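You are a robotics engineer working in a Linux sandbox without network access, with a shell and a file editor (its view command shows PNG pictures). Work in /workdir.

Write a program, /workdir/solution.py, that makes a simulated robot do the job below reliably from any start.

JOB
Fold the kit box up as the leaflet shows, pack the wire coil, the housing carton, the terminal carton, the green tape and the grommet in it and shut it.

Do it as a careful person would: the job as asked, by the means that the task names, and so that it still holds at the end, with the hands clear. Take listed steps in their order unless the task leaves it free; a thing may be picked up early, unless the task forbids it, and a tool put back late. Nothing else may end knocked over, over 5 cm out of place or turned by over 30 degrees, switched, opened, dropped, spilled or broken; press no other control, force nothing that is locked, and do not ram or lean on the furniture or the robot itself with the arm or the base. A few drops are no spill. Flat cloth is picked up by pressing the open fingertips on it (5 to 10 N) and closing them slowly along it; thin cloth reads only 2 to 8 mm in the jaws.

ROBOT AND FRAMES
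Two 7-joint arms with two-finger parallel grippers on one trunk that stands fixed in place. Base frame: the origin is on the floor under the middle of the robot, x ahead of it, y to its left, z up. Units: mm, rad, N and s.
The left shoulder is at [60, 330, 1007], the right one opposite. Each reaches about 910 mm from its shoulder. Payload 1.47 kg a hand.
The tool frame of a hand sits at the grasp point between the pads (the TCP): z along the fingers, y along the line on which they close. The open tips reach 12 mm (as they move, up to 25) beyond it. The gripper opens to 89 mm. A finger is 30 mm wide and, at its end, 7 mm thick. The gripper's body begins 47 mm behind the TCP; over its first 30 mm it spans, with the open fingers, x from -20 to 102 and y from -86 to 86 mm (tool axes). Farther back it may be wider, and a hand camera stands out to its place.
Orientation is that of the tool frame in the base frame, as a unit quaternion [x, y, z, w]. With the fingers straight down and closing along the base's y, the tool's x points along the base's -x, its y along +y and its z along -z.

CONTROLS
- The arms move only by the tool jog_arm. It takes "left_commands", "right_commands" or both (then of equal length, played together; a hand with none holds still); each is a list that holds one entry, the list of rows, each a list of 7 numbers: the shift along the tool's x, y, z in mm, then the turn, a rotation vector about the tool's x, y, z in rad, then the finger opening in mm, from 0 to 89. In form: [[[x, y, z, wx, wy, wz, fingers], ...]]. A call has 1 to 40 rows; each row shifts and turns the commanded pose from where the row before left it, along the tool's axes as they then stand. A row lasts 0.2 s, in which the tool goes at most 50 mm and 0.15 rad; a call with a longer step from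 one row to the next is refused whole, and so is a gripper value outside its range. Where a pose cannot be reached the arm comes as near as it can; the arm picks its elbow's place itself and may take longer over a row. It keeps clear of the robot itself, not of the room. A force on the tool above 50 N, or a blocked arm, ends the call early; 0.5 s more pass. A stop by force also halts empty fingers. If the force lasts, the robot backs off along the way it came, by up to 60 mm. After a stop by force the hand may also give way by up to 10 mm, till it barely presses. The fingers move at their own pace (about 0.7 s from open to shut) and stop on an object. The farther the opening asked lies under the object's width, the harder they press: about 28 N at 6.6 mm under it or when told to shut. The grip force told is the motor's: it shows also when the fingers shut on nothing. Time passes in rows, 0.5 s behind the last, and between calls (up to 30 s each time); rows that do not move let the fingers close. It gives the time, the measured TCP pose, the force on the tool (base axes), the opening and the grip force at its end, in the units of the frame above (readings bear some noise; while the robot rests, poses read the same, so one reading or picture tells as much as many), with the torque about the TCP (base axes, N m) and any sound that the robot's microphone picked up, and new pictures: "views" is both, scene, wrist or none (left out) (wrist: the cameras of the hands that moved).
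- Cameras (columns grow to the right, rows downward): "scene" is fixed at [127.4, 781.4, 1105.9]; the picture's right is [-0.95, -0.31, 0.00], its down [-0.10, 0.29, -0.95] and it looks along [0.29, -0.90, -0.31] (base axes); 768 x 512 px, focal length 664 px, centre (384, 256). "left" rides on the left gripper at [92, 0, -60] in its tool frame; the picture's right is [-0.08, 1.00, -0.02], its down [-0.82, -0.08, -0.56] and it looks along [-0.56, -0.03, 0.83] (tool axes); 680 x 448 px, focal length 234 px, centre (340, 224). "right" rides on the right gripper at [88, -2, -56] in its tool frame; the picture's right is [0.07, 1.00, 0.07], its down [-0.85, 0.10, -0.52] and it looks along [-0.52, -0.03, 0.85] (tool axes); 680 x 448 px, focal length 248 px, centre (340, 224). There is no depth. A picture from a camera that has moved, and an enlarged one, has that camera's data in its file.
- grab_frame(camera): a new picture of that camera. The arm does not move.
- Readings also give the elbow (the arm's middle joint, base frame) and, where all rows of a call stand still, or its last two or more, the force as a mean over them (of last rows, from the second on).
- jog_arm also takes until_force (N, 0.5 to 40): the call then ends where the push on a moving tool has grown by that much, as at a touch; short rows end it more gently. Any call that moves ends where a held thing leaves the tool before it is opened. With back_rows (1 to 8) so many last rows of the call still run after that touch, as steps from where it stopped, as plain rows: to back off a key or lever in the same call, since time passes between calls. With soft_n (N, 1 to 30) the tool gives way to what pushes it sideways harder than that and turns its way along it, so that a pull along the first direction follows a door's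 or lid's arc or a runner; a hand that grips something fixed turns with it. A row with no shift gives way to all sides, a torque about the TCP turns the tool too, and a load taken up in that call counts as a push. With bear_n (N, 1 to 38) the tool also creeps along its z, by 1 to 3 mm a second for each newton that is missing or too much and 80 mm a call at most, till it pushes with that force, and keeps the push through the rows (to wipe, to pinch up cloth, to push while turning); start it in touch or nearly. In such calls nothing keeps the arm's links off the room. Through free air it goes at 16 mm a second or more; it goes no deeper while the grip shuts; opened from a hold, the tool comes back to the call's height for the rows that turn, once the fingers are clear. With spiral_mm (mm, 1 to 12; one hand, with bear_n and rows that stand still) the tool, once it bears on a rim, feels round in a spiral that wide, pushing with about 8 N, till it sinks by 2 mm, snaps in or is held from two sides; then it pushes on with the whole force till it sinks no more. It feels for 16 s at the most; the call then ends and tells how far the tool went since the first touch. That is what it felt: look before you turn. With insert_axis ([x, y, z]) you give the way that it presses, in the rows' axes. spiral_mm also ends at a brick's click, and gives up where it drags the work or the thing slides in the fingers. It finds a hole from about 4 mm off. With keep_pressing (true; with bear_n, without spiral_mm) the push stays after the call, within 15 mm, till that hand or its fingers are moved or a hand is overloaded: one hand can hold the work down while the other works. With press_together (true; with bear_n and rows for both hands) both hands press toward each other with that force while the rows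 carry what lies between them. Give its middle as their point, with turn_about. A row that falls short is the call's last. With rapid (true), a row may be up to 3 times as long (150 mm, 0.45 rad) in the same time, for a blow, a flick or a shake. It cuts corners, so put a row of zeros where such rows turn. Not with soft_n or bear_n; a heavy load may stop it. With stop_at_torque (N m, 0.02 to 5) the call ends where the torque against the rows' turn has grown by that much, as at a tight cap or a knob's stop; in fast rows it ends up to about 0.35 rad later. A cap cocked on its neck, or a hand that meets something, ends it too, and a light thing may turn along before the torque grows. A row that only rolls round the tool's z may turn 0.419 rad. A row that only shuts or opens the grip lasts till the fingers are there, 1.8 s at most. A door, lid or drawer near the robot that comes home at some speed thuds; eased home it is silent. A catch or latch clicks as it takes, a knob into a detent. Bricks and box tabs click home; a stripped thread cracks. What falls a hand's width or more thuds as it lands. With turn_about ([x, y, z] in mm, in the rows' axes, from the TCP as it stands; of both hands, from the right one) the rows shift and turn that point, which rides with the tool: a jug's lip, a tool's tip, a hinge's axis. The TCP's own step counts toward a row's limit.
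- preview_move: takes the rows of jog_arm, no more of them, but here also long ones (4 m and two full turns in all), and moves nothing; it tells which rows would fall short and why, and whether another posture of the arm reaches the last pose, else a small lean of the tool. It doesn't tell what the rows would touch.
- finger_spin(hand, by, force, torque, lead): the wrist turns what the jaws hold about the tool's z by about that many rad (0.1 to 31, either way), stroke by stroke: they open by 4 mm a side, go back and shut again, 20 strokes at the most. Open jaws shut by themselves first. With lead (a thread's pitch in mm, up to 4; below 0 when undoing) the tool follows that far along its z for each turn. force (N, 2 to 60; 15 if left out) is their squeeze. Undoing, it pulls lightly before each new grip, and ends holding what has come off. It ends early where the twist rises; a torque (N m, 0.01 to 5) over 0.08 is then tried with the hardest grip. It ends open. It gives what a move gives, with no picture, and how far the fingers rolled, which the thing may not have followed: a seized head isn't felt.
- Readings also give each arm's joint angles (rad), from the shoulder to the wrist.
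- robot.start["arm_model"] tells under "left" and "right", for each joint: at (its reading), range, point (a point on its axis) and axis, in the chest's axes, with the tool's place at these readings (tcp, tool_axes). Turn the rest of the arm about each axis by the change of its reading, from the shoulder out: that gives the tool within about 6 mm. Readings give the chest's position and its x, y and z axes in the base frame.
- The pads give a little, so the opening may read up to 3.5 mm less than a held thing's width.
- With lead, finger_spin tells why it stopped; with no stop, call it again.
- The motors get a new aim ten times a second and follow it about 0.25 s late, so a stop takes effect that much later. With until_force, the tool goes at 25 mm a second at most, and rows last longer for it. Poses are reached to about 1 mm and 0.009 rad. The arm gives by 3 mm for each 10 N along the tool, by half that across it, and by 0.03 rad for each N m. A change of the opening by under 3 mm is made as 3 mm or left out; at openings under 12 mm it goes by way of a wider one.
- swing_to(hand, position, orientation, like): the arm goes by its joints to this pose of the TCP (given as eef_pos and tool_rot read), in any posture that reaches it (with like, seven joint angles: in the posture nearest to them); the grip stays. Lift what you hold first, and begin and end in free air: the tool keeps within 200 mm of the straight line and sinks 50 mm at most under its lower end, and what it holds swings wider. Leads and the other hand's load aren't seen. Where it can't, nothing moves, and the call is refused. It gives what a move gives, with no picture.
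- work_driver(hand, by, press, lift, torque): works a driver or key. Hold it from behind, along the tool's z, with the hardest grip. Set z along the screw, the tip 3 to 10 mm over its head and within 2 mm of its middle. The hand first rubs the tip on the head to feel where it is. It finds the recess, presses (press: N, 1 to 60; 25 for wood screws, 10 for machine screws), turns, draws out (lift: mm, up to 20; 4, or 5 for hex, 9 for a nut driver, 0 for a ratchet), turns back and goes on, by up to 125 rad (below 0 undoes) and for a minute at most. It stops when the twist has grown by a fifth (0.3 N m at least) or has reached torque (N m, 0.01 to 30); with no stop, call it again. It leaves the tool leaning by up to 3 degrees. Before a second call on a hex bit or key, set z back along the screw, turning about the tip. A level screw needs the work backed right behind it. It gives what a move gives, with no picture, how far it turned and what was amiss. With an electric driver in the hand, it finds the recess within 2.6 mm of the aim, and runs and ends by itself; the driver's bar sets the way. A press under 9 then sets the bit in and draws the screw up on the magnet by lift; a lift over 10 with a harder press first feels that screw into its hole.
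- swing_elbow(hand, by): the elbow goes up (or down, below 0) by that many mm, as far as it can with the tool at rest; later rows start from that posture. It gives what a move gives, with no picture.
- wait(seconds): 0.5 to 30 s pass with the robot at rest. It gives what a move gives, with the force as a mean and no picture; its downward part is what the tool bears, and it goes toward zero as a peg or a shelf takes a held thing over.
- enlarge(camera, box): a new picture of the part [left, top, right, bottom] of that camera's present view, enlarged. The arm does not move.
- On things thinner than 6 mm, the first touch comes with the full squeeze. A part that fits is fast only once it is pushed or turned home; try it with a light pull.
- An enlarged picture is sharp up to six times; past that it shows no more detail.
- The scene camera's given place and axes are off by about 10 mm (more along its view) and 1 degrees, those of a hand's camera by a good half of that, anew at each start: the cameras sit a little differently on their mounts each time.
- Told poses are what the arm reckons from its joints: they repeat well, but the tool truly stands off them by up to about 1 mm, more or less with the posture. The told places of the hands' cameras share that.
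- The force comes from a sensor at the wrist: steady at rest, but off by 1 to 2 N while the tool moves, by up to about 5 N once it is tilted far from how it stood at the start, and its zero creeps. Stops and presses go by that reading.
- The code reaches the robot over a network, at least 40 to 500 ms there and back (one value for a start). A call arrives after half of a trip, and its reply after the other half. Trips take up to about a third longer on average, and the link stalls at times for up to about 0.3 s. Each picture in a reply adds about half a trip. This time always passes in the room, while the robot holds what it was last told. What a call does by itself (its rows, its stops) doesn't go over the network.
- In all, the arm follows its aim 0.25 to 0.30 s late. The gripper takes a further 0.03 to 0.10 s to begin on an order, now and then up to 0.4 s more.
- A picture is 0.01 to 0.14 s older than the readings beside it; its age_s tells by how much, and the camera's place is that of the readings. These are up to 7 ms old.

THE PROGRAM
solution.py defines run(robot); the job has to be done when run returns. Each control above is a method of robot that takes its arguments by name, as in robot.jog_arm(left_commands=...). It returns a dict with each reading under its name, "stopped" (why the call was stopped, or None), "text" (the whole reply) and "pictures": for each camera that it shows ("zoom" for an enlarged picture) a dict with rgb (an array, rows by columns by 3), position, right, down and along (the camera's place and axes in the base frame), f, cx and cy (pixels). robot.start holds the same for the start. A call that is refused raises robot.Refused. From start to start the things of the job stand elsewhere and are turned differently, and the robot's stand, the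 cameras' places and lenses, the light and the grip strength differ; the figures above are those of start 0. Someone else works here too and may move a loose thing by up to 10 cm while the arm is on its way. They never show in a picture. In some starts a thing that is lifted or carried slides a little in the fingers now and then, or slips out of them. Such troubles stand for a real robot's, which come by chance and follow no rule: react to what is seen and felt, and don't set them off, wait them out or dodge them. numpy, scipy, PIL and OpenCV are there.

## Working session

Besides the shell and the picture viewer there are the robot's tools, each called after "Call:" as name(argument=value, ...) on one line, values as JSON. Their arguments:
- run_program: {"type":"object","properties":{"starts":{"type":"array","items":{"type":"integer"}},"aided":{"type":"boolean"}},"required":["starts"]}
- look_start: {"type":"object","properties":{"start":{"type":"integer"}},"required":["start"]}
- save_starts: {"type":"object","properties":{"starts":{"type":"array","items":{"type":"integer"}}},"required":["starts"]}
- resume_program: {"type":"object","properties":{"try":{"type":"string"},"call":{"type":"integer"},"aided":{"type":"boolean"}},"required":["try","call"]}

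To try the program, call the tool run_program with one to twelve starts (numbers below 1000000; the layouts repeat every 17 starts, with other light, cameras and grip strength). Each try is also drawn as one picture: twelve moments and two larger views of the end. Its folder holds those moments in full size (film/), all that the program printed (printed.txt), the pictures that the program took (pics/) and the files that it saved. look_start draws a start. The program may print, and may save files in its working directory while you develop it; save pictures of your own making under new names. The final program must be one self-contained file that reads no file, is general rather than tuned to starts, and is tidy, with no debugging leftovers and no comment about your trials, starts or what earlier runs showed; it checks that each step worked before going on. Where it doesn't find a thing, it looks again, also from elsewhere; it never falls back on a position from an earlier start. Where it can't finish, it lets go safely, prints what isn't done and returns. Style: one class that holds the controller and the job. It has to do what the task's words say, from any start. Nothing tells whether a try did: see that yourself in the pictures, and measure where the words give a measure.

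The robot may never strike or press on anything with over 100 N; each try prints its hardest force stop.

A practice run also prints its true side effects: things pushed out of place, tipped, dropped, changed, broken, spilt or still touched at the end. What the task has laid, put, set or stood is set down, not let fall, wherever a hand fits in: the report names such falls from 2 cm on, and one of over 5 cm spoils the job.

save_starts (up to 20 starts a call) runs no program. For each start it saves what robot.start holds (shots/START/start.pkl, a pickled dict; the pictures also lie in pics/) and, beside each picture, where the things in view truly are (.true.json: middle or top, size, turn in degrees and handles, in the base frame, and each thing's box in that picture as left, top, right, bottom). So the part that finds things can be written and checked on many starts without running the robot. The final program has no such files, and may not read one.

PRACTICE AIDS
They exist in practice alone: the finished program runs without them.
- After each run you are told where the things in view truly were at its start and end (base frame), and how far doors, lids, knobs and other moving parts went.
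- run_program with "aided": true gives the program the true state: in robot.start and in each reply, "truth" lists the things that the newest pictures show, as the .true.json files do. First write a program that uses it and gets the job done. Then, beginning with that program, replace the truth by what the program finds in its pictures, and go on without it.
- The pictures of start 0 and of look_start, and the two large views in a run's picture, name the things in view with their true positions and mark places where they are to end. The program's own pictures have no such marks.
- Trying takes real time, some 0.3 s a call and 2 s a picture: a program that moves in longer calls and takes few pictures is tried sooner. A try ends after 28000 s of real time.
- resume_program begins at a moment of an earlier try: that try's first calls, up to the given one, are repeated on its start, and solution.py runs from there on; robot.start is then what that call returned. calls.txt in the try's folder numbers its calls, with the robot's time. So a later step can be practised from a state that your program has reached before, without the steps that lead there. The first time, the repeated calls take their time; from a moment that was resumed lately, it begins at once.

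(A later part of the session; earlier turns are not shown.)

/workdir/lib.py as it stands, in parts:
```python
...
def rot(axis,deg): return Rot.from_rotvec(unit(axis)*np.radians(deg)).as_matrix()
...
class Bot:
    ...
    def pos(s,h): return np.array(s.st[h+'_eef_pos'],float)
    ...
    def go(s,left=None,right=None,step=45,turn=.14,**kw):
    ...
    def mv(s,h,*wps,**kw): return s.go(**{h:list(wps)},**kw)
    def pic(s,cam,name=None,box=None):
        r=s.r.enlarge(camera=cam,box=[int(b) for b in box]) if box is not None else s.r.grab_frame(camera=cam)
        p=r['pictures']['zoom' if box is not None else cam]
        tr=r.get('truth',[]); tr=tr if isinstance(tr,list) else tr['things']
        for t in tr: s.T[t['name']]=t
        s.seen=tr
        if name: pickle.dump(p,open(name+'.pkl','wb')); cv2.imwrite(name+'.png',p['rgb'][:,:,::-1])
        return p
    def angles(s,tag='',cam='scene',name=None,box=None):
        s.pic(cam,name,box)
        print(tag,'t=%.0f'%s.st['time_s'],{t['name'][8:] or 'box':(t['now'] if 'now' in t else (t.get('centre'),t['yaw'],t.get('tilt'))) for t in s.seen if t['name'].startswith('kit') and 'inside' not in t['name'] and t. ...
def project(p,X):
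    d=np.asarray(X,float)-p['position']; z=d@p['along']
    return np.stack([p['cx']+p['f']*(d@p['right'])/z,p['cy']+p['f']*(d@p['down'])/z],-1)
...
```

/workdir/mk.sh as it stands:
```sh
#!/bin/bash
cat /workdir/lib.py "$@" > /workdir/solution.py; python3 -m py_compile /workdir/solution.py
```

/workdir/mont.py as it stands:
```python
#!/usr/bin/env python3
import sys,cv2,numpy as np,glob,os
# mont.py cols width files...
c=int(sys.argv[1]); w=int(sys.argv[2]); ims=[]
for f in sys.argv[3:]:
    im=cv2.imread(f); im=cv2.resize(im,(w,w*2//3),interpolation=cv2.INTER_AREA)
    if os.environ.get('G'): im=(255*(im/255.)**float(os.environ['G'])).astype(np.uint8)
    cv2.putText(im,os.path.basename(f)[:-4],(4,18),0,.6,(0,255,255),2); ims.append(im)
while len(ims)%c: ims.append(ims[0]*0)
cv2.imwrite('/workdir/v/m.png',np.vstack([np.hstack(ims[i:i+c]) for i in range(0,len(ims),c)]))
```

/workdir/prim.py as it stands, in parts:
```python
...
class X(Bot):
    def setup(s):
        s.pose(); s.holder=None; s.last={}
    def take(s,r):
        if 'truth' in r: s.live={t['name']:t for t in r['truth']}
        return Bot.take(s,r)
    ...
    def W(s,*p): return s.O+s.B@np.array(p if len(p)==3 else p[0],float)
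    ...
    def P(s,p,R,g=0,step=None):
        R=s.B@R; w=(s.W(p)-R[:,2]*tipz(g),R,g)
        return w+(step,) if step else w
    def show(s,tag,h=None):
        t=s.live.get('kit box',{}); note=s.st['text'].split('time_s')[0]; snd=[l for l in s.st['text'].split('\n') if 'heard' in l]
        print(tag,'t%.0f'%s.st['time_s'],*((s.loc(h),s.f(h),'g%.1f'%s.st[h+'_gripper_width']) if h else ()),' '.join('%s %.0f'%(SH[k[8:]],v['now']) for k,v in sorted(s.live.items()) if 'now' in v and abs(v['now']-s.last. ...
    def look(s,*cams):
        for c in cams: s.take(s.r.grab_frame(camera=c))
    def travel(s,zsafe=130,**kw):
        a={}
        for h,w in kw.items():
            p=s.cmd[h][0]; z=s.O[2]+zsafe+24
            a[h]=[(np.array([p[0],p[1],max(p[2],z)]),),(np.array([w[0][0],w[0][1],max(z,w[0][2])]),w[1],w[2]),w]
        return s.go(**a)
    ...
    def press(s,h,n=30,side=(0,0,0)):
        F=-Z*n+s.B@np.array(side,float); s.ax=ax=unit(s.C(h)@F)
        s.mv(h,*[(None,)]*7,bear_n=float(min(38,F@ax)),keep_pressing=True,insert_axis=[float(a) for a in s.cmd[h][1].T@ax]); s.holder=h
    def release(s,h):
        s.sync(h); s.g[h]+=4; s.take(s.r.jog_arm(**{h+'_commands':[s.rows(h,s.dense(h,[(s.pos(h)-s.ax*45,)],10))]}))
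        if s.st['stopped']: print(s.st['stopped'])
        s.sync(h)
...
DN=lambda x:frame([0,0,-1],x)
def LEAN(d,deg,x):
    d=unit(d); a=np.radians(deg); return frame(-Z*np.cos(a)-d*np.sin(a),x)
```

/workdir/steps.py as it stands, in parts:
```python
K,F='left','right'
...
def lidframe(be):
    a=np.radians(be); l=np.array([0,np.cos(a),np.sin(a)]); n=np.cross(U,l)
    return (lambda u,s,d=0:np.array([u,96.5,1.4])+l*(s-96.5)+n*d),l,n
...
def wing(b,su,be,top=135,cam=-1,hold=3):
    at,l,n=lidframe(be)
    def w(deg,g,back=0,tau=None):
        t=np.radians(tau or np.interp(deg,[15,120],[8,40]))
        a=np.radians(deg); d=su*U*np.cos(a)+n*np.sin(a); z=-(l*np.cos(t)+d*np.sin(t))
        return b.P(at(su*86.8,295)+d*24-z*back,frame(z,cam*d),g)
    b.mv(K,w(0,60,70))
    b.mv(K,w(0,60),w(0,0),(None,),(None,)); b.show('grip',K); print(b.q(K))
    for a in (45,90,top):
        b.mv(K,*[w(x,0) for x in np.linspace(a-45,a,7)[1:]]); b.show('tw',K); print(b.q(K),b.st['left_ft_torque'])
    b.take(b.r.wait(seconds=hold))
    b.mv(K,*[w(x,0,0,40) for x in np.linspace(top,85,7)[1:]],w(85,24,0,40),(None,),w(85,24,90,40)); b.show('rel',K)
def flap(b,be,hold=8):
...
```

```bash
cd /workdir; tail -2 runs/039_start6/calls.txt; cat >> steps.py <<'E'
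def raise2(b):
    R=DN([1,0,0]); RL=LEAN([0,1,0],45,[0,-1,0])
    b.travel(zsafe=80,left=b.P((0,370,45),RL))
    T=rot(U,16); c=np.array([0,-97,0.])
    b.mv(F,b.P(c+Z*5+T@np.array([0,3.5,15]),T@R),turn=.05); b.show('tilt',F); print(b.live.get('kit box lid flap'))
    b.mv(K,b.P((0,305,45),RL),b.P((0,295,70),RL))
    b.go(right=[b.P((0,-93.5,15),R)],left=[b.P((0,285,85),RL,0,6)],turn=.05); b.show('down',K)
    b.mv(K,*[b.P(lidframe(a)[0](0,305,-12),RL) for a in range(30,91,10)]); b.show('up',K)
def lidpt(lam,s,d,u=0):
    a=np.radians(lam); l=np.array([0,-np.sin(a),np.cos(a)]); o=np.array([0,np.cos(a),np.sin(a)])
    return np.array([u,96.5,52.2])+l*s+o*d
def shut(b):
    R=DN([1,0,0]); RL=LEAN([0,1,0],45,[0,-1,0]); RB=LEAN([0,-1,0],30,[1,0,0])
    b.mv(K,*[b.P(lidpt(a,150,12),RL) for a in (10,20,28)]); b.show('28',K)
    b.mv(F,b.P((0,-100,15),R,30),(None,),b.P((0,-100,62),R,30),b.P((0,-135,62),RB,0),b.P((0,-108,25),RB,0),views='both'); b.show('back',F)
    for a in (36,44,52,60,68,74,80,85,88,90,92,94):
        b.mv(K,b.P(lidpt(a,150,12),RL),(None,)); b.show('l%d'%a,K)
        if np.linalg.norm(b.F(K))>25: break
    b.look(F); b.take(b.r.wait(seconds=3))
    b.mv(K,(b.pos(K)+Z*60,),step=10); b.show('up'); b.take(b.r.wait(seconds=5)); b.look('scene'); b.show('end')
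    print(b.live.get('kit box lid'))
E
cat > exp/r.py <<'E'
def run(robot):
    b=X(robot); b.setup(); b.g[K]=60; b.g[F]=0
    b.B=rot(Z,-7.5); b.O=np.array([492,-119.7,741.3])
    raise2(b); shut(b)
E
./mk.sh prim.py steps.py exp/r.py
```

```text
118 259.5 s jog_arm
119 259.6 s grab_frame
```

Call:
resume_program(try="039_start6", call=119, aided=true)

```text
start 6: the program ran to its end; ended at 275 s after 7 calls; force stops 1, the hardest at 62 N; side effects: kit box front is still touched; kit box roll is still touched; kit box lid is still touched; picture: runs/040_start6/film.png
truly, at the start (base frame, mm): kit box middle [480.0, -121.0, 743.0], turned -10.0 degrees; wire coil middle [689.0, -198.0, 750.0]; kit box inside top [480.0, -120.0, 744.0], turned -10.0 degrees; housing carton middle [555.0, 378.0, 756.0], turned 58.0 degrees; terminal carton middle [589.0, -448.0, 755.0], turned 42.0 degrees; green tape middle [369.0, -362.0, 750.0], turned 28.0 degrees; grommet middle [632.0, 497.0, 754.0], turned 156.0 degrees; kit box front wall middle [458.0, -242.0, 743.0], turned to -0.0 degrees (shut 90.0, open 0.0); kit box left front ear middle [343.0, -221.0, 743.0], turned to -0.0 degrees (shut 90.0, open 0.0); kit box wall top middle [453.0, -270.0, 743.0], turned to -0.0 degrees (shut 90.0, open 0.0); kit box inner wall middle [448.0, -298.0, 743.0], turned to 0.0 degrees (shut 90.0, open 0.0); kit box left side middle [364.0, -100.0, 743.0], turned to 0.0 degrees (shut 90.0, open 0.0); kit box left lid wing middle [418.0, 137.0, 743.0], turned to 0.0 degrees (shut 90.0, open 0.0); kit box left back ear middle [386.0, 19.0, 743.0], turned to 0.0 degrees (shut 90.0, open 0.0); kit box right front ear middle [573.0, -263.0, 743.0], turned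 to -0.0 degrees (shut 90.0, open 0.0); kit box right side middle [595.0, -142.0, 743.0], turned to 0.0 degrees (shut 90.0, open 0.0)
truly, at the end (base frame, mm): kit box middle [498.0, -141.0, 743.0], turned -7.0 degrees; wire coil middle [689.0, -198.0, 750.0]; kit box inside top [498.0, -139.0, 744.0], turned -7.0 degrees; housing carton middle [555.0, 378.0, 756.0], turned 58.0 degrees; green tape middle [369.0, -362.0, 750.0], turned 28.0 degrees; grommet middle [632.0, 497.0, 754.0], turned 156.0 degrees; kit box wall top middle [487.0, -234.0, 794.0], turned to 88.4 degrees (shut 90.0, open 0.0); kit box front wall middle [486.0, -237.0, 768.0], turned to 89.5 degrees (shut 90.0, open 0.0); kit box inner wall middle [487.0, -230.0, 769.0], turned to 90.8 degrees (shut 90.0, open 0.0); kit box lid flap middle [500.0, -123.0, 956.0], turned to 102.9 degrees (shut 90.0, open 0.0); kit box lid middle [505.0, -76.0, 881.0], turned to 18.6 degrees (shut 90.0, open 0.0); kit box right front ear middle [548.0, -241.0, 768.0], turned to 89.6 degrees (shut 90.0, open 0.0); kit box left lid wing middle [412.0, -84.0, 878.0], turned to 75.9 degrees (shut 90.0, open 0.0); kit box right lid wing middle [594.0, -106.0, 878.0], turned to 76.5 degrees (shut 90.0, open 0.0); kit box right side middle [589.0, -152.0, 769.0], turned to 90.0 degrees (shut 90.0, open 0.0); kit box left side middle [406.0, -130.0, 769.0], turned to 89.2 degrees (shut 90.0, open 0.0)
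truly, parts that move: kit box front wall turns from 90 (shut) to 0 (open) degrees: -0 at the start, -0 to 90.3 on the way, 89.5 at the end; kit box left front ear turns from 90 (shut) to 0 (open) degrees: -0 at the start, -0 to -0 on the way, -0 at the end; kit box wall top turns from 90 (shut) to 0 (open) degrees: -0 at the start, -0 to 89.7 on the way, 88.4 at the end; kit box inner wall turns from 90 (shut) to 0 (open) degrees: 0 at the start, 0 to 91.1 on the way, 90.8 at the end; kit box left side turns from 90 (shut) to 0 (open) degrees: 0 at the start, 0 to 89.2 on the way, 89.2 at the end; kit box left lid wing turns from 90 (shut) to 0 (open) degrees: 0 at the start, 0 to 76 on the way, 75.9 at the end; kit box left back ear turns from 90 (shut) to 0 (open) degrees: 0 at the start, 0 to 86.2 on the way, 86.2 at the end; kit box right front ear turns from 90 (shut) to 0 (open) degrees: -0 at the start, -0 to 89.8 on the way, 89.6 at the end
tilt t265 [  0.2 -97.1  19.7] [ 0.  -0.3 -0.5] g9.4 FW 90 in 91 lw 76 LS 89 lid -2 flap 103 rfe 90 rw 76 RS 90 top 90 box [ 1. -4. 34.] -8.0 16
{'name': 'kit box lid flap', 'centre': [532.0, 182.0, 883.0], 'handles': [[531.0, 175.0, 895.0]], 'moves': 'turns', 'axis': [0.99, -0.13, 0.01], 'pivot': [534.0, 192.0, 865.0], 'now': 103.0, 'shut_open': [90.0, 0.0]}
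down t268 [ -0.4 284.9  85.1] [-0.2  0.5 -0.3] g0.0 lid 2
up t270 [ -0.1 108.  210. ] [-0.2  1.1 -0.2] g0.0 lid 8
28 t272 [ -0.6  36.2 190.6] [0.1 1.6 0. ] g0.0 lid 25 box [ 1. -0.  3.] -7.0 1
SHORT right [11.5 -0.8 -8.7] []
```

```bash
cd /workdir && tail -8 runs/040_start6/calls.txt | tr '\n' ';'; python3 - <<'E'
s=open('steps.py').read()
s=s[:s.index('def shut(')]+'''def lid_rest(b):
    RL=LEAN([0,1,0],45,[0,-1,0]); b.take(b.r.wait(seconds=3))
    b.mv(K,*[b.P(lidframe(a)[0](0,310,-12),RL) for a in range(80,29,-10)],b.P(lidframe(25)[0](0,365,-12),RL)); b.show('free',K); print(b.live.get('kit box lid'))
def shut(b):
    R=DN([1,0,0]); RL=LEAN([0,1,0],45,[0,-1,0]); RB=LEAN([0,-1,0],25,[0,-1,0])
    b.mv(F,b.P((0,-93.5,15),R,30),(None,),b.P((0,-93.5,72),R,30),b.P((0,-102,72),RB,0),b.P((0,-102,55),RB,0))
    b.press(F,15); b.show('hold',F)
    b.mv(K,b.P(lidframe(15)[0](0,365,-12),RL),*[b.P(lidframe(a)[0](0,305,-12),RL) for a in range(15,91,15)],*[b.P(lidpt(a,150,12),RL) for a in (10,20,28)]); b.show('28',K)
    for a in (36,44,52,60,68,74,80,85,88,90,92,94,97,100):
        b.mv(K,b.P(lidpt(a,150,12),RL),(None,)); b.show('l%d'%a,K)
        if a==68: b.release(F); b.mv(F,(b.pos(F)-b.B[:,1]*40,)); b.show('rel')
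        if np.linalg.norm(b.F(K))>25: break
    b.look('scene'); b.take(b.r.wait(seconds=3))
    b.mv(K,(b.pos(K)+Z*60,),step=10); b.show('up'); b.take(b.r.wait(seconds=5)); b.look('scene',K); b.show('end')
    print(b.live.get('kit box lid'))
'''
open('steps.py','w').write(s)
E
cat > exp/r.py <<'E'
def run(robot):
    b=X(robot); b.setup(); b.g[K]=0; b.g[F]=0
    b.B=rot(Z,-7.5); b.O=np.array([492,-119.7,741.3])
    lid_rest(b); shut(b)
E
./mk.sh prim.py steps.py exp/r.py
```

```text
119 259.6 s grab_frame;120 263.3 s jog_arm;121 265.1 s jog_arm;122 266.4 s jog_arm;123 268.3 s jog_arm;124 270.4 s jog_arm;125 271.7 s jog_arm;126 274.5 s jog_arm;
```

Call:
resume_program(try="040_start6", call=124, aided=true)

```text
start 6: the program ran to its end; ended at 301 s after 14 calls; force stops 0; side effects: kit box front is still touched; kit box roll is still touched; picture: runs/041_start6/film.png
truly, at the start (base frame, mm): kit box middle [480.0, -121.0, 743.0], turned -10.0 degrees; wire coil middle [689.0, -198.0, 750.0]; kit box inside top [480.0, -120.0, 744.0], turned -10.0 degrees; housing carton middle [555.0, 378.0, 756.0], turned 58.0 degrees; terminal carton middle [589.0, -448.0, 755.0], turned 42.0 degrees; green tape middle [369.0, -362.0, 750.0], turned 28.0 degrees; grommet middle [632.0, 497.0, 754.0], turned 156.0 degrees; kit box front wall middle [458.0, -242.0, 743.0], turned to -0.0 degrees (shut 90.0, open 0.0); kit box left front ear middle [343.0, -221.0, 743.0], turned to -0.0 degrees (shut 90.0, open 0.0); kit box wall top middle [453.0, -270.0, 743.0], turned to -0.0 degrees (shut 90.0, open 0.0); kit box inner wall middle [448.0, -298.0, 743.0], turned to 0.0 degrees (shut 90.0, open 0.0); kit box left side middle [364.0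, -100.0, 743.0], turned to 0.0 degrees (shut 90.0, open 0.0); kit box left lid wing middle [418.0, 137.0, 743.0], turned to 0.0 degrees (shut 90.0, open 0.0); kit box left back ear middle [386.0, 19.0, 743.0], turned to 0.0 degrees (shut 90.0, open 0.0); kit box right front ear middle [573.0, -263.0, 743.0], turned to -0.0 degrees (shut 90.0, open 0.0); kit box right side middle [595.0, -142.0, 743.0], turned to 0.0 degrees (shut 90.0, open 0.0)
truly, at the end (base frame, mm): kit box middle [495.0, -121.0, 743.0], turned -8.0 degrees; wire coil middle [689.0, -198.0, 750.0]; kit box inside top [495.0, -120.0, 744.0], turned -8.0 degrees; housing carton middle [555.0, 378.0, 756.0], turned 58.0 degrees; terminal carton middle [589.0, -448.0, 755.0], turned 42.0 degrees; green tape middle [369.0, -362.0, 750.0], turned 28.0 degrees; grommet middle [632.0, 497.0, 754.0], turned 156.0 degrees; kit box wall top middle [482.0, -213.0, 794.0], turned to 88.8 degrees (shut 90.0, open 0.0); kit box front wall middle [481.0, -217.0, 768.0], turned to 90.0 degrees (shut 90.0, open 0.0); kit box inner wall middle [482.0, -210.0, 769.0], turned to 90.4 degrees (shut 90.0, open 0.0); kit box left side middle [404.0, -108.0, 768.0], turned to 89.2 degrees (shut 90.0, open 0.0); kit box right side middle [586.0, -134.0, 768.0], turned to 89.2 degrees (shut 90.0, open 0.0); kit box left back ear middle [446.0, -18.0, 769.0], turned to 86.3 degrees (shut 90.0, open 0.0); kit box right back ear middle [571.0, -37.0, 769.0], turned to 86.9 degrees (shut 90.0, open 0.0); kit box left lid wing middle [430.0, 75.0, 857.0], turned to 75.6 degrees (shut 90.0, open 0.0); kit box back wall middle [512.0, -5.0, 757.0], turned to 33.9 degrees (shut 90.0, open 0.0)
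truly, parts that move: kit box front wall turns from 90 (shut) to 0 (open) degrees: -0 at the start, -0 to 90.5 on the way, 90 at the end; kit box left front ear turns from 90 (shut) to 0 (open) degrees: -0 at the start, -0 to -0 on the way, -0 at the end; kit box wall top turns from 90 (shut) to 0 (open) degrees: -0 at the start, -0 to 89.5 on the way, 88.8 at the end; kit box inner wall turns from 90 (shut) to 0 (open) degrees: 0 at the start, 0 to 91.1 on the way, 90.4 at the end; kit box left side turns from 90 (shut) to 0 (open) degrees: 0 at the start, 0 to 89.2 on the way, 89.2 at the end; kit box left lid wing turns from 90 (shut) to 0 (open) degrees: 0 at the start, 0 to 75.9 on the way, 75.6 at the end; kit box left back ear turns from 90 (shut) to 0 (open) degrees: 0 at the start, 0 to 86.5 on the way, 86.3 at the end; kit box right front ear turns from 90 (shut) to 0 (open) degrees: -0 at the start, -0 to 90.3 on the way, 89.7 at the end
free t276 [  0.1 344.8 102.6] [-0.  1.  0.] g0.0 FW 90 in 91 lw 76 LS 89 flap 103 rfe 90 rw 76 RS 90 top 90
{'name': 'kit box lid', 'centre': [522.0, 103.0, 806.0], 'moves': 'turns', 'axis': [0.99, -0.13, 0.0], 'pivot': [512.0, 21.0, 766.0], 'now': -0.7, 'shut_open': [90.0, 0.0]}
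hold t282 [  -1.5 -102.3   51.9] [ 0.3 -1.6 15. ] g0.0 
28 t286 [  0.   37.3 190.2] [0.1 1.5 0.2] g0.0 lid 25
l36 t287 [ -0.5  18.5 180.7] [-0.5  1.6  0.3] g0.0 lid 32
l44 t288 [ -0.5   0.7 169. ] [-0.6  0.9  1.4] g0.0 lid 40
l52 t290 [  1.7  -9.1 169.2] [-9.3 13.7 22.5] g0.0 rw 74 box [ 2. -1.  6.] -8.0 2
up t295 BW 34 lbe 86 rbe 87 box [ 3. -1.  2.] -8.0 0
end t301  box [ 3. -1.  2.] -8.0 0
None
```

```bash
cd /workdir && tail -15 runs/041_start6/calls.txt | tr '\n' ';'; ls runs/041_start6/pics; cat > exp/r.py <<'E'
def run(robot):
    b=X(robot); b.setup(); b.g[K]=0; b.g[F]=0
    b.B=rot(Z,-7.5); b.O=np.array([492,-119.7,741.3])
    p=b.pic('scene','s'); c=project(p,b.W(-90,50,60)); b.pic('scene','a',(c[0]-60,c[1]-40,c[0]+60,c[1]+40))
    c=project(p,b.W(90,50,60)); b.pic('scene','b',(c[0]-60,c[1]-40,c[0]+60,c[1]+40))
    b.pic(F,'f'); b.pic(F,'f2',(100,250,580,448)); b.angles()
    for t in b.seen: print(t['name'],t.get('now'),end='; ')
E
./mk.sh prim.py steps.py exp/r.py
```

```text
124 270.4 s jog_arm;125 274.0 s wait;126 276.2 s jog_arm;127 280.2 s jog_arm;128 282.2 s jog_arm;129 286.4 s jog_arm;130 287.4 s jog_arm;131 288.4 s jog_arm;132 289.5 s jog_arm;133 289.5 s grab_frame;134 293.1 s wait;135 295.4 s jog_arm;136 300.9 s wait;137 301.0 s grab_frame;138 301.1 s grab_frame;175_scene.json
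175_scene.png
179_scene.json
179_scene.png
180_left.json
180_left.png
```

Call:
resume_program(try="041_start6", call=132, aided=true)

```text
start 6: the program ran to its end; ended at 290 s after 6 calls; force stops 0; side effects: kit box front is still touched; kit box roll is still touched; kit box lid is still touched; kit box does not stay where it was left; picture: runs/042_start6/film.png
truly, at the start (base frame, mm): kit box middle [480.0, -121.0, 743.0], turned -10.0 degrees; wire coil middle [689.0, -198.0, 750.0]; kit box inside top [480.0, -120.0, 744.0], turned -10.0 degrees; housing carton middle [555.0, 378.0, 756.0], turned 58.0 degrees; terminal carton middle [589.0, -448.0, 755.0], turned 42.0 degrees; green tape middle [369.0, -362.0, 750.0], turned 28.0 degrees; grommet middle [632.0, 497.0, 754.0], turned 156.0 degrees; kit box front wall middle [458.0, -242.0, 743.0], turned to -0.0 degrees (shut 90.0, open 0.0); kit box left front ear middle [343.0, -221.0, 743.0], turned to -0.0 degrees (shut 90.0, open 0.0); kit box wall top middle [453.0, -270.0, 743.0], turned to -0.0 degrees (shut 90.0, open 0.0); kit box inner wall middle [448.0, -298.0, 743.0], turned to 0.0 degrees (shut 90.0, open 0.0); kit box left side middle [364.0, -100.0, 743.0], turned to 0.0 degrees (shut 90.0, open 0.0); kit box left lid wing middle [418.0, 137.0, 743.0], turned to 0.0 degrees (shut 90.0, open 0.0); kit box left back ear middle [386.0, 19.0, 743.0], turned to 0.0 degrees (shut 90.0, open 0.0); kit box right front ear middle [573.0, -263.0, 743.0], turned to -0.0 degrees (shut 90.0, open 0.0); kit box right side middle [595.0, -142.0, 743.0], turned to 0.0 degrees (shut 90.0, open 0.0)
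truly, at the end (base frame, mm): kit box middle [494.0, -121.0, 747.0], turned -8.0 degrees; wire coil middle [689.0, -198.0, 750.0]; kit box inside top [494.0, -119.0, 748.0], turned -8.0 degrees; housing carton middle [555.0, 378.0, 756.0], turned 58.0 degrees; green tape middle [369.0, -362.0, 750.0], turned 28.0 degrees; grommet middle [632.0, 497.0, 754.0], turned 156.0 degrees; kit box wall top middle [481.0, -215.0, 794.0], turned to 88.8 degrees (shut 90.0, open 0.0); kit box front wall middle [481.0, -217.0, 768.0], turned to 90.4 degrees (shut 90.0, open 0.0); kit box inner wall middle [482.0, -210.0, 769.0], turned to 90.4 degrees (shut 90.0, open 0.0); kit box lid flap middle [488.0, -165.0, 916.0], turned to 103.0 degrees (shut 90.0, open 0.0); kit box lid middle [498.0, -91.0, 868.0], turned to 40.7 degrees (shut 90.0, open 0.0); kit box left lid wing middle [405.0, -94.0, 857.0], turned to 75.6 degrees (shut 90.0, open 0.0); kit box right lid wing middle [588.0, -119.0, 857.0], turned to 74.1 degrees (shut 90.0, open 0.0); kit box left side middle [403.0, -109.0, 772.0], turned to 89.1 degrees (shut 90.0, open 0.0); kit box right side middle [585.0, -134.0, 772.0], turned to 89.1 degrees (shut 90.0, open 0.0); kit box back wall middle [507.0, -27.0, 776.0], turned to 90.7 degrees (shut 90.0, open 0.0)
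truly, parts that move: kit box front wall turns from 90 (shut) to 0 (open) degrees: -0 at the start, -0 to 90.5 on the way, 90.4 at the end; kit box left front ear turns from 90 (shut) to 0 (open) degrees: -0 at the start, -0 to -0 on the way, -0 at the end; kit box wall top turns from 90 (shut) to 0 (open) degrees: -0 at the start, -0 to 89.5 on the way, 88.8 at the end; kit box inner wall turns from 90 (shut) to 0 (open) degrees: 0 at the start, 0 to 91.1 on the way, 90.4 at the end; kit box left side turns from 90 (shut) to 0 (open) degrees: 0 at the start, 0 to 89.2 on the way, 89.1 at the end; kit box left lid wing turns from 90 (shut) to 0 (open) degrees: 0 at the start, 0 to 75.9 on the way, 75.6 at the end; kit box left back ear turns from 90 (shut) to 0 (open) degrees: 0 at the start, 0 to 0 on the way, 0 at the end; kit box right front ear turns from 90 (shut) to 0 (open) degrees: -0 at the start, -0 to 90.3 on the way, 90.3 at the end
 t=290 {'box': ([494.0, -121.0, 747.0], -8.0, 2), 'wall top': 88.8, 'front wall': 90.4, 'inner wall': 90.4, 'lid flap': 103.0, 'lid': 40.7, 'left lid wing': 75.6, 'right lid wing': 74.1, 'left side': 89.1, 'right side': 89.1, 'back wall': 90.7}
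kit box None; wire coil None; kit box inside None; housing carton None; green tape None; grommet None; kit box wall top 88.8; kit box front wall 90.4; kit box inner wall 90.4; kit box lid flap 103.0; kit box lid 40.7; kit box left lid wing 75.6; kit box right lid wing 74.1; kit box left side 89.1; kit box right side 89.1; kit box back wall 90.7;
```

```bash
cd /workdir && d=runs/042_start6; python3 mont.py 3 600 $d/s.png $d/a.png $d/b.png $d/f.png $d/f2.png
```

```text
(no output)
```

View /workdir/v/m.png

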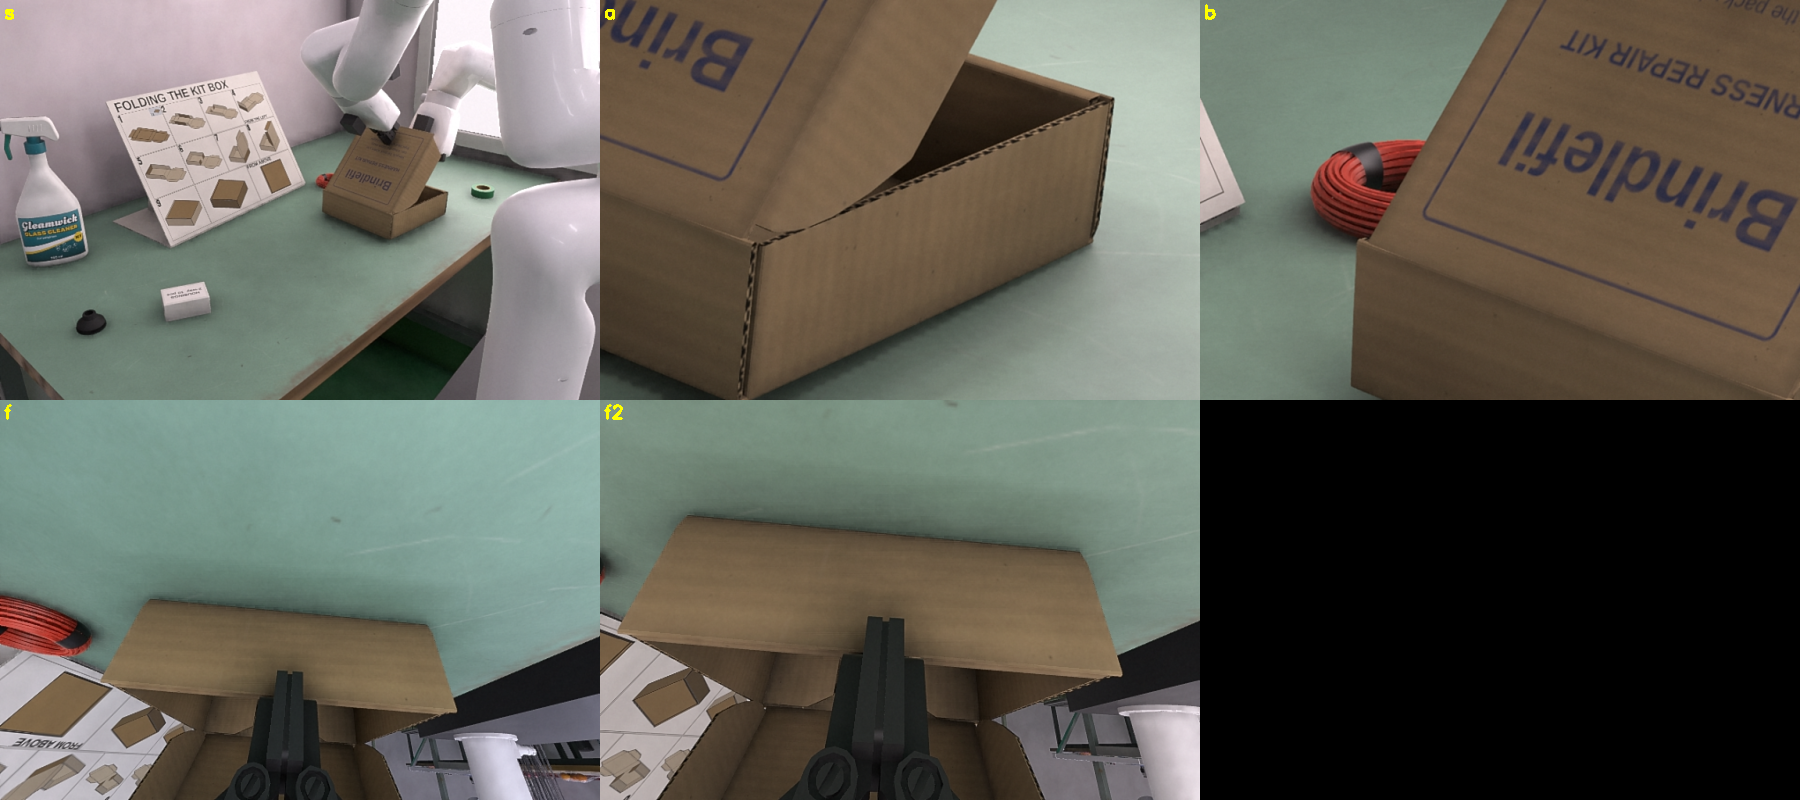

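```bash
cd /workdir; sed -i 's/np.interp(deg,\[15,120\],\[8,40\])/np.interp(deg,[15,130],[8,52])/; s/w(x,0,0,40) for x in np.linspace(top,85,7)\[1:\]\],w(85,24,0,40),(None,),w(85,24,90,40)/w(x,0,0,52) for x in np.linspace(top,95,7)[1:]],w(95,24,0,52),(None,),w(95,24,90,52)/; s/for a in (45,90,top):/for a in (top-90,top-45,top):/' steps.py
cat > exp/r.py <<'E'
def run(robot):
    b=X(robot); b.setup(); b.g[K]=0; b.g[F]=0
    b.B=rot(Z,-7.7); b.O=np.array([492,-119.6,741.3])
    b.mv(K,(b.W(0,400,220),))
    wing(b,-1,33,top=147,hold=8); wing(b,1,32,top=147,hold=8); flap(b,32); raise2(b); lid_rest(b); shut(b)
E
./mk.sh prim.py steps.py exp/r.py
```

```text
(no output)
```

Call:
resume_program(try="037_start6", call=90, aided=true)

```text
start 6: the program ran to its end; ended at 334 s after 61 calls; force stops 0; side effects: none; picture: runs/043_start6/film.png
truly, at the start (base frame, mm): kit box middle [480.0, -121.0, 743.0], turned -10.0 degrees; wire coil middle [689.0, -198.0, 750.0]; kit box inside top [480.0, -120.0, 744.0], turned -10.0 degrees; housing carton middle [555.0, 378.0, 756.0], turned 58.0 degrees; terminal carton middle [589.0, -448.0, 755.0], turned 42.0 degrees; green tape middle [369.0, -362.0, 750.0], turned 28.0 degrees; grommet middle [632.0, 497.0, 754.0], turned 156.0 degrees; kit box front wall middle [458.0, -242.0, 743.0], turned to -0.0 degrees (shut 90.0, open 0.0); kit box left front ear middle [343.0, -221.0, 743.0], turned to -0.0 degrees (shut 90.0, open 0.0); kit box wall top middle [453.0, -270.0, 743.0], turned to -0.0 degrees (shut 90.0, open 0.0); kit box inner wall middle [448.0, -298.0, 743.0], turned to 0.0 degrees (shut 90.0, open 0.0); kit box left side middle [364.0, -100.0, 743.0], turned to 0.0 degrees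 (shut 90.0, open 0.0); kit box left lid wing middle [418.0, 137.0, 743.0], turned to 0.0 degrees (shut 90.0, open 0.0); kit box left back ear middle [386.0, 19.0, 743.0], turned to 0.0 degrees (shut 90.0, open 0.0); kit box right front ear middle [573.0, -263.0, 743.0], turned to -0.0 degrees (shut 90.0, open 0.0); kit box right side middle [595.0, -142.0, 743.0], turned to 0.0 degrees (shut 90.0, open 0.0)
truly, at the end (base frame, mm): kit box middle [495.0, -124.0, 743.0], turned -8.0 degrees; wire coil middle [689.0, -198.0, 750.0]; housing carton middle [555.0, 378.0, 756.0], turned 58.0 degrees; terminal carton middle [589.0, -448.0, 755.0], turned 42.0 degrees; green tape middle [369.0, -362.0, 750.0], turned 28.0 degrees; grommet middle [632.0, 497.0, 754.0], turned 156.0 degrees; kit box wall top middle [482.0, -216.0, 794.0], turned to 88.7 degrees (shut 90.0, open 0.0); kit box front wall middle [482.0, -220.0, 768.0], turned to 89.4 degrees (shut 90.0, open 0.0); kit box lid middle [495.0, -119.0, 790.0], turned to 91.9 degrees (shut 90.0, open 0.0); kit box inner wall middle [483.0, -212.0, 769.0], turned to 90.5 degrees (shut 90.0, open 0.0); kit box lid flap middle [484.0, -204.0, 766.0], turned to 102.6 degrees (shut 90.0, open 0.0); kit box right lid wing middle [582.0, -133.0, 770.0], turned to 88.0 degrees (shut 90.0, open 0.0); kit box left lid wing middle [408.0, -110.0, 770.0], turned to 88.0 degrees (shut 90.0, open 0.0); kit box right side middle [585.0, -136.0, 768.0], turned to 90.0 degrees (shut 90.0, open 0.0); kit box left side middle [404.0, -111.0, 768.0], turned to 89.5 degrees (shut 90.0, open 0.0); kit box back wall middle [508.0, -28.0, 768.0], turned to 90.4 degrees (shut 90.0, open 0.0)
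truly, parts that move: kit box front wall turns from 90 (shut) to 0 (open) degrees: -0 at the start, -0 to 90 on the way, 89.4 at the end; kit box left front ear turns from 90 (shut) to 0 (open) degrees: -0 at the start, -0 to 89.6 on the way, 89.6 at the end; kit box wall top turns from 90 (shut) to 0 (open) degrees: -0 at the start, -0 to 89.7 on the way, 88.7 at the end; kit box inner wall turns from 90 (shut) to 0 (open) degrees: 0 at the start, 0 to 91.1 on the way, 90.5 at the end; kit box left side turns from 90 (shut) to 0 (open) degrees: 0 at the start, 0 to 89.5 on the way, 89.5 at the end; kit box left lid wing turns from 90 (shut) to 0 (open) degrees: 0 at the start, 0 to 142.4 on the way, 88 at the end; kit box left back ear turns from 90 (shut) to 0 (open) degrees: 0 at the start, 0 to 86.3 on the way, 86.2 at the end; kit box right front ear turns from 90 (shut) to 0 (open) degrees: -0 at the start, -0 to 89.6 on the way, 89.6 at the end
.  0.1] g40.2 flap 93
o t259 [  0.7 291.   29.5] [0.4 6.9 0.2] g61.6 flap 111 box [-1. -3.  2.] -7.0 0
o t260 [  0.7 278.7  24. ] [0.  4.1 0.4] g61.2 flap 133
o t261 [  0.9 270.1  17.7] [-0.3  3.6  1.5] g60.9 flap 152
o t262 [  0.3 265.5   9.4] [-0.   2.4  1.9] g60.9 flap 168
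o t263 [  0.6 265.4   7.2] [-1.2  1.6  4.8] g60.9 flap 172
rel t276 [  1.1 320.7 152.5] [-0.1  0.8 -0.7] g60.5 flap 103
tilt t282 [  0.6 -98.   19.6] [ 0.5 -0.5 -0.8] g9.1  box [ 1. -5. 34.] -7.0 16
{'name': 'kit box lid flap', 'centre': [531.0, 181.0, 884.0], 'handles': [[531.0, 174.0, 896.0]], 'moves': 'turns', 'axis': [0.99, -0.13, 0.0], 'pivot': [533.0, 191.0, 865.0], 'now': 103.0, 'shut_open': [90.0, 0.0]}
down t285 [  0.9 285.   85.5] [-0.2  0.8 -0.4] g0.0 lid 2
up t287 [  0.9 109.2 211.6] [-0.4  1.4 -0.1] g0.0 lid 8 box [ 1. -0.  4.] -7.0 1
free t293 [  0.3 345.  104.1] [-0.1  0.4 -0.1] g0.0 lid -1
{'name': 'kit box lid', 'centre': [522.0, 104.0, 804.0], 'moves': 'turns', 'axis': [0.99, -0.13, 0.0], 'pivot': [511.0, 21.0, 765.0], 'now': -0.7, 'shut_open': [90.0, 0.0]}
hold t299 [  -0.4 -102.4   52. ] [ 0.3 -0.5 13.9] g0.0 
28 t303 [  1.   37.4 192.6] [-0.5  1.3  0.5] g0.0 lid 24 box [ 0. -0.  3.] -7.0 1
l36 t304 [  1.5  18.6 182.7] [-0.   1.5  0.7] g0.0 lid 32 box [ 0. -0.  3.] -7.0 1
l44 t306 [  0.8   1.8 170. ] [0.3 1.3 0.6] g0.0 lid 39
l52 t308 [  1.6 -13.5 155.9] [-0.2  1.   0.6] g0.0 lw 86 lid 47 rw 88
l60 t309 [  1.3 -26.4 139.6] [0.  1.4 0.2] g0.0 lid 56
l68 t310 [  1.6 -38.  121.4] [0.1 0.9 0.3] g0.0 lid 65
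rel t312 
l74 t313 [  1.5 -44.2 107.2] [-0.8  0.6  0.5] g0.0 lid 71 box [ 1. -2.  2.] -7.0 0
l80 t314 [  1.5 -48.7  92.3] [-0.4  0.4  0.5] g0.0 lid 78 box [ 1. -3.  2.] -7.0 0
l85 t316 [  0.6 -51.   78.4] [0.2 0.9 0.8] g0.0 lid 84 box [ 1. -3.  2.] -7.0 0
l88 t317 [  0.6 -52.   70.9] [0.1 0.7 0.6] g0.0 lid 87 box [ 1. -3.  2.] -7.0 0
l90 t318 [  0.6 -53.4  65.6] [0.  0.4 0.3] g0.0 lid 89 box [ 1. -3.  2.] -7.0 0
l92 t319 [  0.7 -53.4  61.2] [-0.3  0.2  1.3] g0.0 lw 88 lid 91 box [ 1. -3.  2.] -7.0 0
l94 t320 [  0.7 -53.8  58.8] [-2.7  2.   6.9] g0.0  box [ 1. -3.  2.] -7.0 0
l97 t321 [  2.6 -55.   58.8] [-3.1  3.  15.7] g0.0  box [ 4. -5.  2.] -8.0 0
l100 t322 [  2.5 -55.1  58.6] [-7.5  6.  27.6] g0.0  box [ 4. -5.  2.] -8.0 0
up t328  box [ 4. -4.  2.] -8.0 0
end t334  box [ 4. -4.  2.] -8.0 0
{'name': 'kit box lid', 'centre': [495.0, -119.0, 790.0], 'moves': 'turns', 'axis': [0.99, -0.13, 0.0], 'pivot': [508.0, -28.0, 794.0], 'now': 91.9, 'shut_open': [90.0, 0.0]}
```

```bash
cd /workdir && head -32 runs/043_start6/printed.txt; tail -22 runs/043_start6/calls.txt | tr '\n' ';'
```

```text
grip t198 [-110.1  262.6  109.7] [-0.1  0.3  0.3] g2.8 FW 90 in 91 lfe 90 LS 89 rfe 90 RS 90 top 90
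[ 0.6  0.  -0.6  2.6  1.2  1.1 -1. ]
tw t201 [-99.4 251.  127.8] [-1.5 -0.3  0.8] g3.1 lw 57 lid 3
[ 0.7 -0.2 -0.4  2.6  1.   0.6  0.4] [-0.38, 0.11, -0.48]
tw t204 [-81.1 249.4 130.6] [0.1 0.1 1.7] g3.1 lw 102 lid 8
[ 0.5  0.  -0.2  2.2  0.4  1.   1.6] [-0.55, -0.12, 0.01]
tw t206 [-65.4 258.6 122.5] [-3.8  5.9  4.5] g3.5 lw 142 lid 5 flap -21 box [ 2. -2.  5.] -8.0 2
[ 0.4  0.6 -0.3  1.5  0.4  1.8  2.1] [-0.39, -1.18, -0.82]
rel t219 [-78.  257.9 219.1] [ 0.2  0.9 -0.9] g24.1 lw 84 lid -1 flap -10 box [-1. -1.  4.] -7.0 1
grip t224 [111.3 264.5 106.8] [-0.3 -0.5  0. ] g2.8  box [-1.  0.  4.] -7.0 1
[ 0.2  0.9 -0.3  1.3  1.1  1.6  2.5]
tw t227 [100.9 253.7 124.7] [-0.4 -0.8  0.8] g3.1 lid 3 rw 57 box [-0.  1.  4.] -7.0 1
[ 0.3  0.8 -0.3  1.3  0.8  1.5  1.7] [-0.42, 0.0, 0.45]
tw t230 [ 82.  251.8 127.2] [-0.2 -1.4  0.7] g3.1 lid 6 rw 102 box [-0.  1.  3.] -7.0 1
[ 0.6  0.4 -0.3  1.9  0.6  0.8  1.2] [-0.56, 0.31, -0.03]
tw t233 [ 66.  260.3 115.6] [0.7 3.1 2.7] g3.5 lid 4 flap -22 rw 143 box [-1. -2.  3.] -7.0 1
[ 0.3  0.2  0.1  2.2  2.1  0.1 -0.8] [-0.05, 1.21, 0.39]
rel t246 [ 79.2 262.4 215.8] [ 0.2  0.7 -1.1] g24.1 lid -2 flap -10 rw 85
grip t251 [  1.  307.6 134.7] [-0.4  0.   0. ] g2.8 flap -0
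[ 0.2  0.4 -0.4  2.   1.1  1.5 -0.9]
down t254 [  0.6 325.   17.5] [-0.2  2.  -0.4] g2.8 flap 110
slide t255 [  0.6 323.9  24.3] [ 0.2  4.2 -0.3] g2.8 
o t257 [  0.5 324.2  28.5] [0.2 4.7 0.1] g10.5 flap 91
o t258 [  0.3 308.1  30.5] [0.3 5.  0.1] g40.2 flap 93
o t259 [  0.7 291.   29.5] [0.4 6.9 0.2] g61.6 flap 111 box [-1. -3.  2.] -7.0 0
o t260 [  0.7 278.7  24. ] [0.  4.1 0.4] g61.2 flap 133
o t261 [  0.9 270.1  17.7] [-0.3  3.6  1.5] g60.9 flap 152
o t262 [  0.3 265.5   9.4] [-0.   2.4  1.9] g60.9 flap 168
o t263 [  0.6 265.4   7.2] [-1.2  1.6  4.8] g60.9 flap 172
rel t276 [  1.1 320.7 152.5] [-0.1  0.8 -0.7] g60.5 flap 103
tilt t282 [  0.6 -98.   19.6] [ 0.5 -0.5 -0.8] g9.1  box [ 1. -5. 34.] -7.0 16
{'name': 'kit box lid flap', 'centre': [531.0, 181.0, 884.0], 'handles': [[531.0, 174.0, 896.0]], 'moves': 'turns', 'axis': [0.99, -0.13, 0.0], 'pivot': [533.0, 191.0, 865.0], 'now': 103.0, 'shut_open': [90.0, 0.0]}
130 304.4 s jog_arm;131 306.1 s jog_arm;132 307.9 s jog_arm;133 309.0 s jog_arm;134 310.0 s jog_arm;135 311.6 s jog_arm;136 312.4 s jog_arm;137 313.4 s jog_arm;138 314.4 s jog_arm;139 316.2 s jog_arm;140 317.2 s jog_arm;141 318.3 s jog_arm;142 319.3 s jog_arm;143 320.3 s jog_arm;144 321.4 s jog_arm;145 322.4 s jog_arm;146 322.4 s grab_frame;147 326.1 s wait;148 328.5 s jog_arm;149 334.1 s wait;150 334.1 s grab_frame;151 334.2 s grab_frame;
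```

```bash
cd /workdir && python3 mont.py 3 600 $(ls runs/043_start6/pics/*.png | tail -3)
```

```text
(no output)
```

View /workdir/v/m.png

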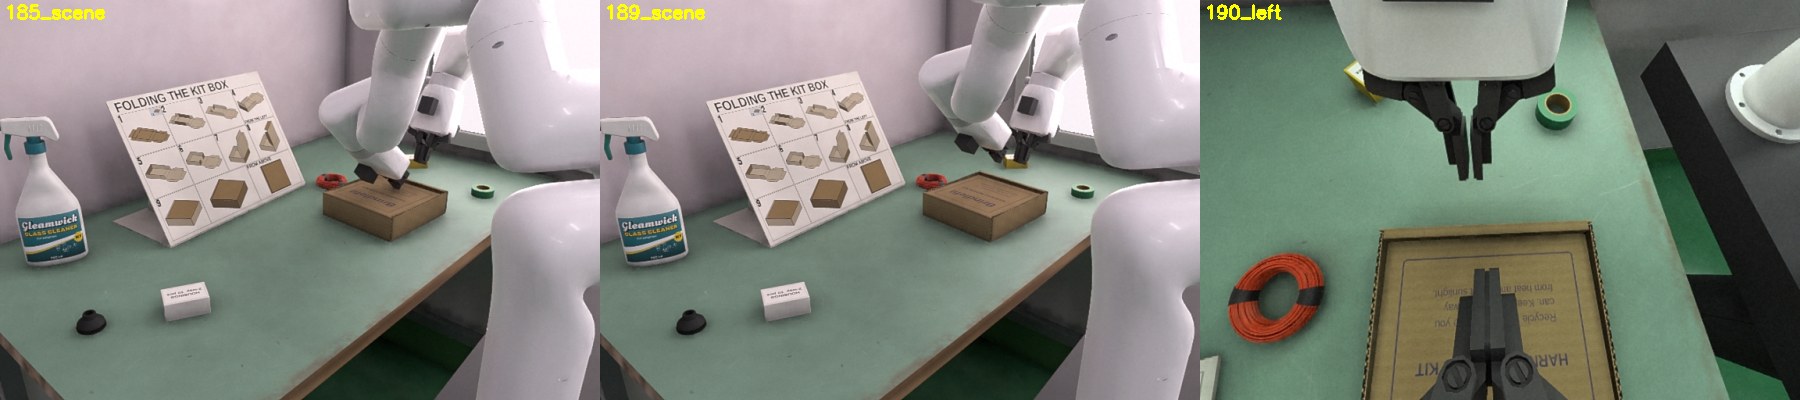

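```bash
cd /workdir; cat > exp/r.py <<'E'
def run(robot):
    b=X(robot); b.look('scene'); b.setup(); b.g[K]=0; b.g[F]=4
    RL=LEAN([0,1,0],45,[0,-1,0])
    def up(t):
        b.mv(K,(b.pos(K)+Z*60,),step=10); b.show('up'); print(b.live['kit box lid']['now']); b.take(b.r.wait(seconds=t)); print([(k[8:],v['now']) for k,v in b.live.items() if 'lid' in k or 'back' in k])
    up(10)
    b.mv(K,b.P(lidpt(92.5,150,12),RL),(None,),step=10); b.show('l',K); up(10)
    b.mv(K,b.P(lidpt(95,150,12),RL),(None,),step=10); b.show('l',K); up(30)
E
./mk.sh prim.py steps.py exp/r.py
```

```text
(no output)
```

Call:
resume_program(try="043_start6", call=139, aided=true)

```text
start 6: the program ran to its end; ended at 379 s after 9 calls; force stops 0; side effects: none; picture: runs/044_start6/film.png
truly, at the start (base frame, mm): kit box middle [480.0, -121.0, 743.0], turned -10.0 degrees; wire coil middle [689.0, -198.0, 750.0]; kit box inside top [480.0, -120.0, 744.0], turned -10.0 degrees; housing carton middle [555.0, 378.0, 756.0], turned 58.0 degrees; terminal carton middle [589.0, -448.0, 755.0], turned 42.0 degrees; green tape middle [369.0, -362.0, 750.0], turned 28.0 degrees; grommet middle [632.0, 497.0, 754.0], turned 156.0 degrees; kit box front wall middle [458.0, -242.0, 743.0], turned to -0.0 degrees (shut 90.0, open 0.0); kit box left front ear middle [343.0, -221.0, 743.0], turned to -0.0 degrees (shut 90.0, open 0.0); kit box wall top middle [453.0, -270.0, 743.0], turned to -0.0 degrees (shut 90.0, open 0.0); kit box inner wall middle [448.0, -298.0, 743.0], turned to 0.0 degrees (shut 90.0, open 0.0); kit box left side middle [364.0, -100.0, 743.0], turned to 0.0 degrees (shut 90.0, open 0.0); kit box left lid wing middle [418.0, 137.0, 743.0],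 turned to 0.0 degrees (shut 90.0, open 0.0); kit box left back ear middle [386.0, 19.0, 743.0], turned to 0.0 degrees (shut 90.0, open 0.0); kit box right front ear middle [573.0, -263.0, 743.0], turned to -0.0 degrees (shut 90.0, open 0.0); kit box right side middle [595.0, -142.0, 743.0], turned to 0.0 degrees (shut 90.0, open 0.0)
truly, at the end (base frame, mm): kit box middle [494.0, -123.0, 743.0], turned -7.0 degrees; wire coil middle [689.0, -198.0, 750.0]; housing carton middle [555.0, 378.0, 756.0], turned 58.0 degrees; terminal carton middle [589.0, -448.0, 755.0], turned 42.0 degrees; green tape middle [369.0, -362.0, 750.0], turned 28.0 degrees; grommet middle [632.0, 497.0, 754.0], turned 156.0 degrees; kit box wall top middle [482.0, -216.0, 794.0], turned to 88.7 degrees (shut 90.0, open 0.0); kit box front wall middle [482.0, -219.0, 768.0], turned to 89.4 degrees (shut 90.0, open 0.0); kit box inner wall middle [483.0, -212.0, 769.0], turned to 90.5 degrees (shut 90.0, open 0.0); kit box lid middle [495.0, -116.0, 790.0], turned to 93.9 degrees (shut 90.0, open 0.0); kit box lid flap middle [484.0, -202.0, 766.0], turned to 102.6 degrees (shut 90.0, open 0.0); kit box right lid wing middle [581.0, -130.0, 770.0], turned to 88.0 degrees (shut 90.0, open 0.0); kit box left lid wing middle [407.0, -108.0, 770.0], turned to 88.0 degrees (shut 90.0, open 0.0); kit box right side middle [585.0, -134.0, 768.0], turned to 90.0 degrees (shut 90.0, open 0.0); kit box left side middle [403.0, -111.0, 768.0], turned to 89.6 degrees (shut 90.0, open 0.0); kit box back wall middle [506.0, -26.0, 768.0], turned to 88.4 degrees (shut 90.0, open 0.0)
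truly, parts that move: kit box front wall turns from 90 (shut) to 0 (open) degrees: -0 at the start, -0 to 90 on the way, 89.4 at the end; kit box left front ear turns from 90 (shut) to 0 (open) degrees: -0 at the start, -0 to -0 on the way, -0 at the end; kit box wall top turns from 90 (shut) to 0 (open) degrees: -0 at the start, -0 to 89.7 on the way, 88.7 at the end; kit box inner wall turns from 90 (shut) to 0 (open) degrees: 0 at the start, 0 to 91.1 on the way, 90.5 at the end; kit box left side turns from 90 (shut) to 0 (open) degrees: 0 at the start, 0 to 89.6 on the way, 89.6 at the end; kit box left lid wing turns from 90 (shut) to 0 (open) degrees: 0 at the start, 0 to 142.4 on the way, 88 at the end; kit box left back ear turns from 90 (shut) to 0 (open) degrees: 0 at the start, 0 to 86.3 on the way, 86.2 at the end; kit box right front ear turns from 90 (shut) to 0 (open) degrees: -0 at the start, -0 to 89.6 on the way, 89.6 at the end
up t318 FW 89 in 90 lw 88 LS 89 lid 83 flap 103 rfe 90 rw 88 top 89
82.8
[('lid flap', 102.7), ('lid', 82.8), ('left lid wing', 87.7), ('right lid wing', 88.0)]
l t331 [  1.  -53.8  59.3] [0.7 0.1 2.6] g0.0 lid 92 RS 90
up t333 lid 75
75.0
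[('lid flap', 102.6), ('lid', 75.0), ('right lid wing', 88.0), ('left lid wing', 87.6)]
l t346 [  1.5 -54.6  58.7] [-2.2  2.5 10.8] g0.0 lid 94
up t348 
93.9
[('lid', 93.9), ('lid flap', 102.6), ('right lid wing', 88.0), ('left lid wing', 88.0)]
```

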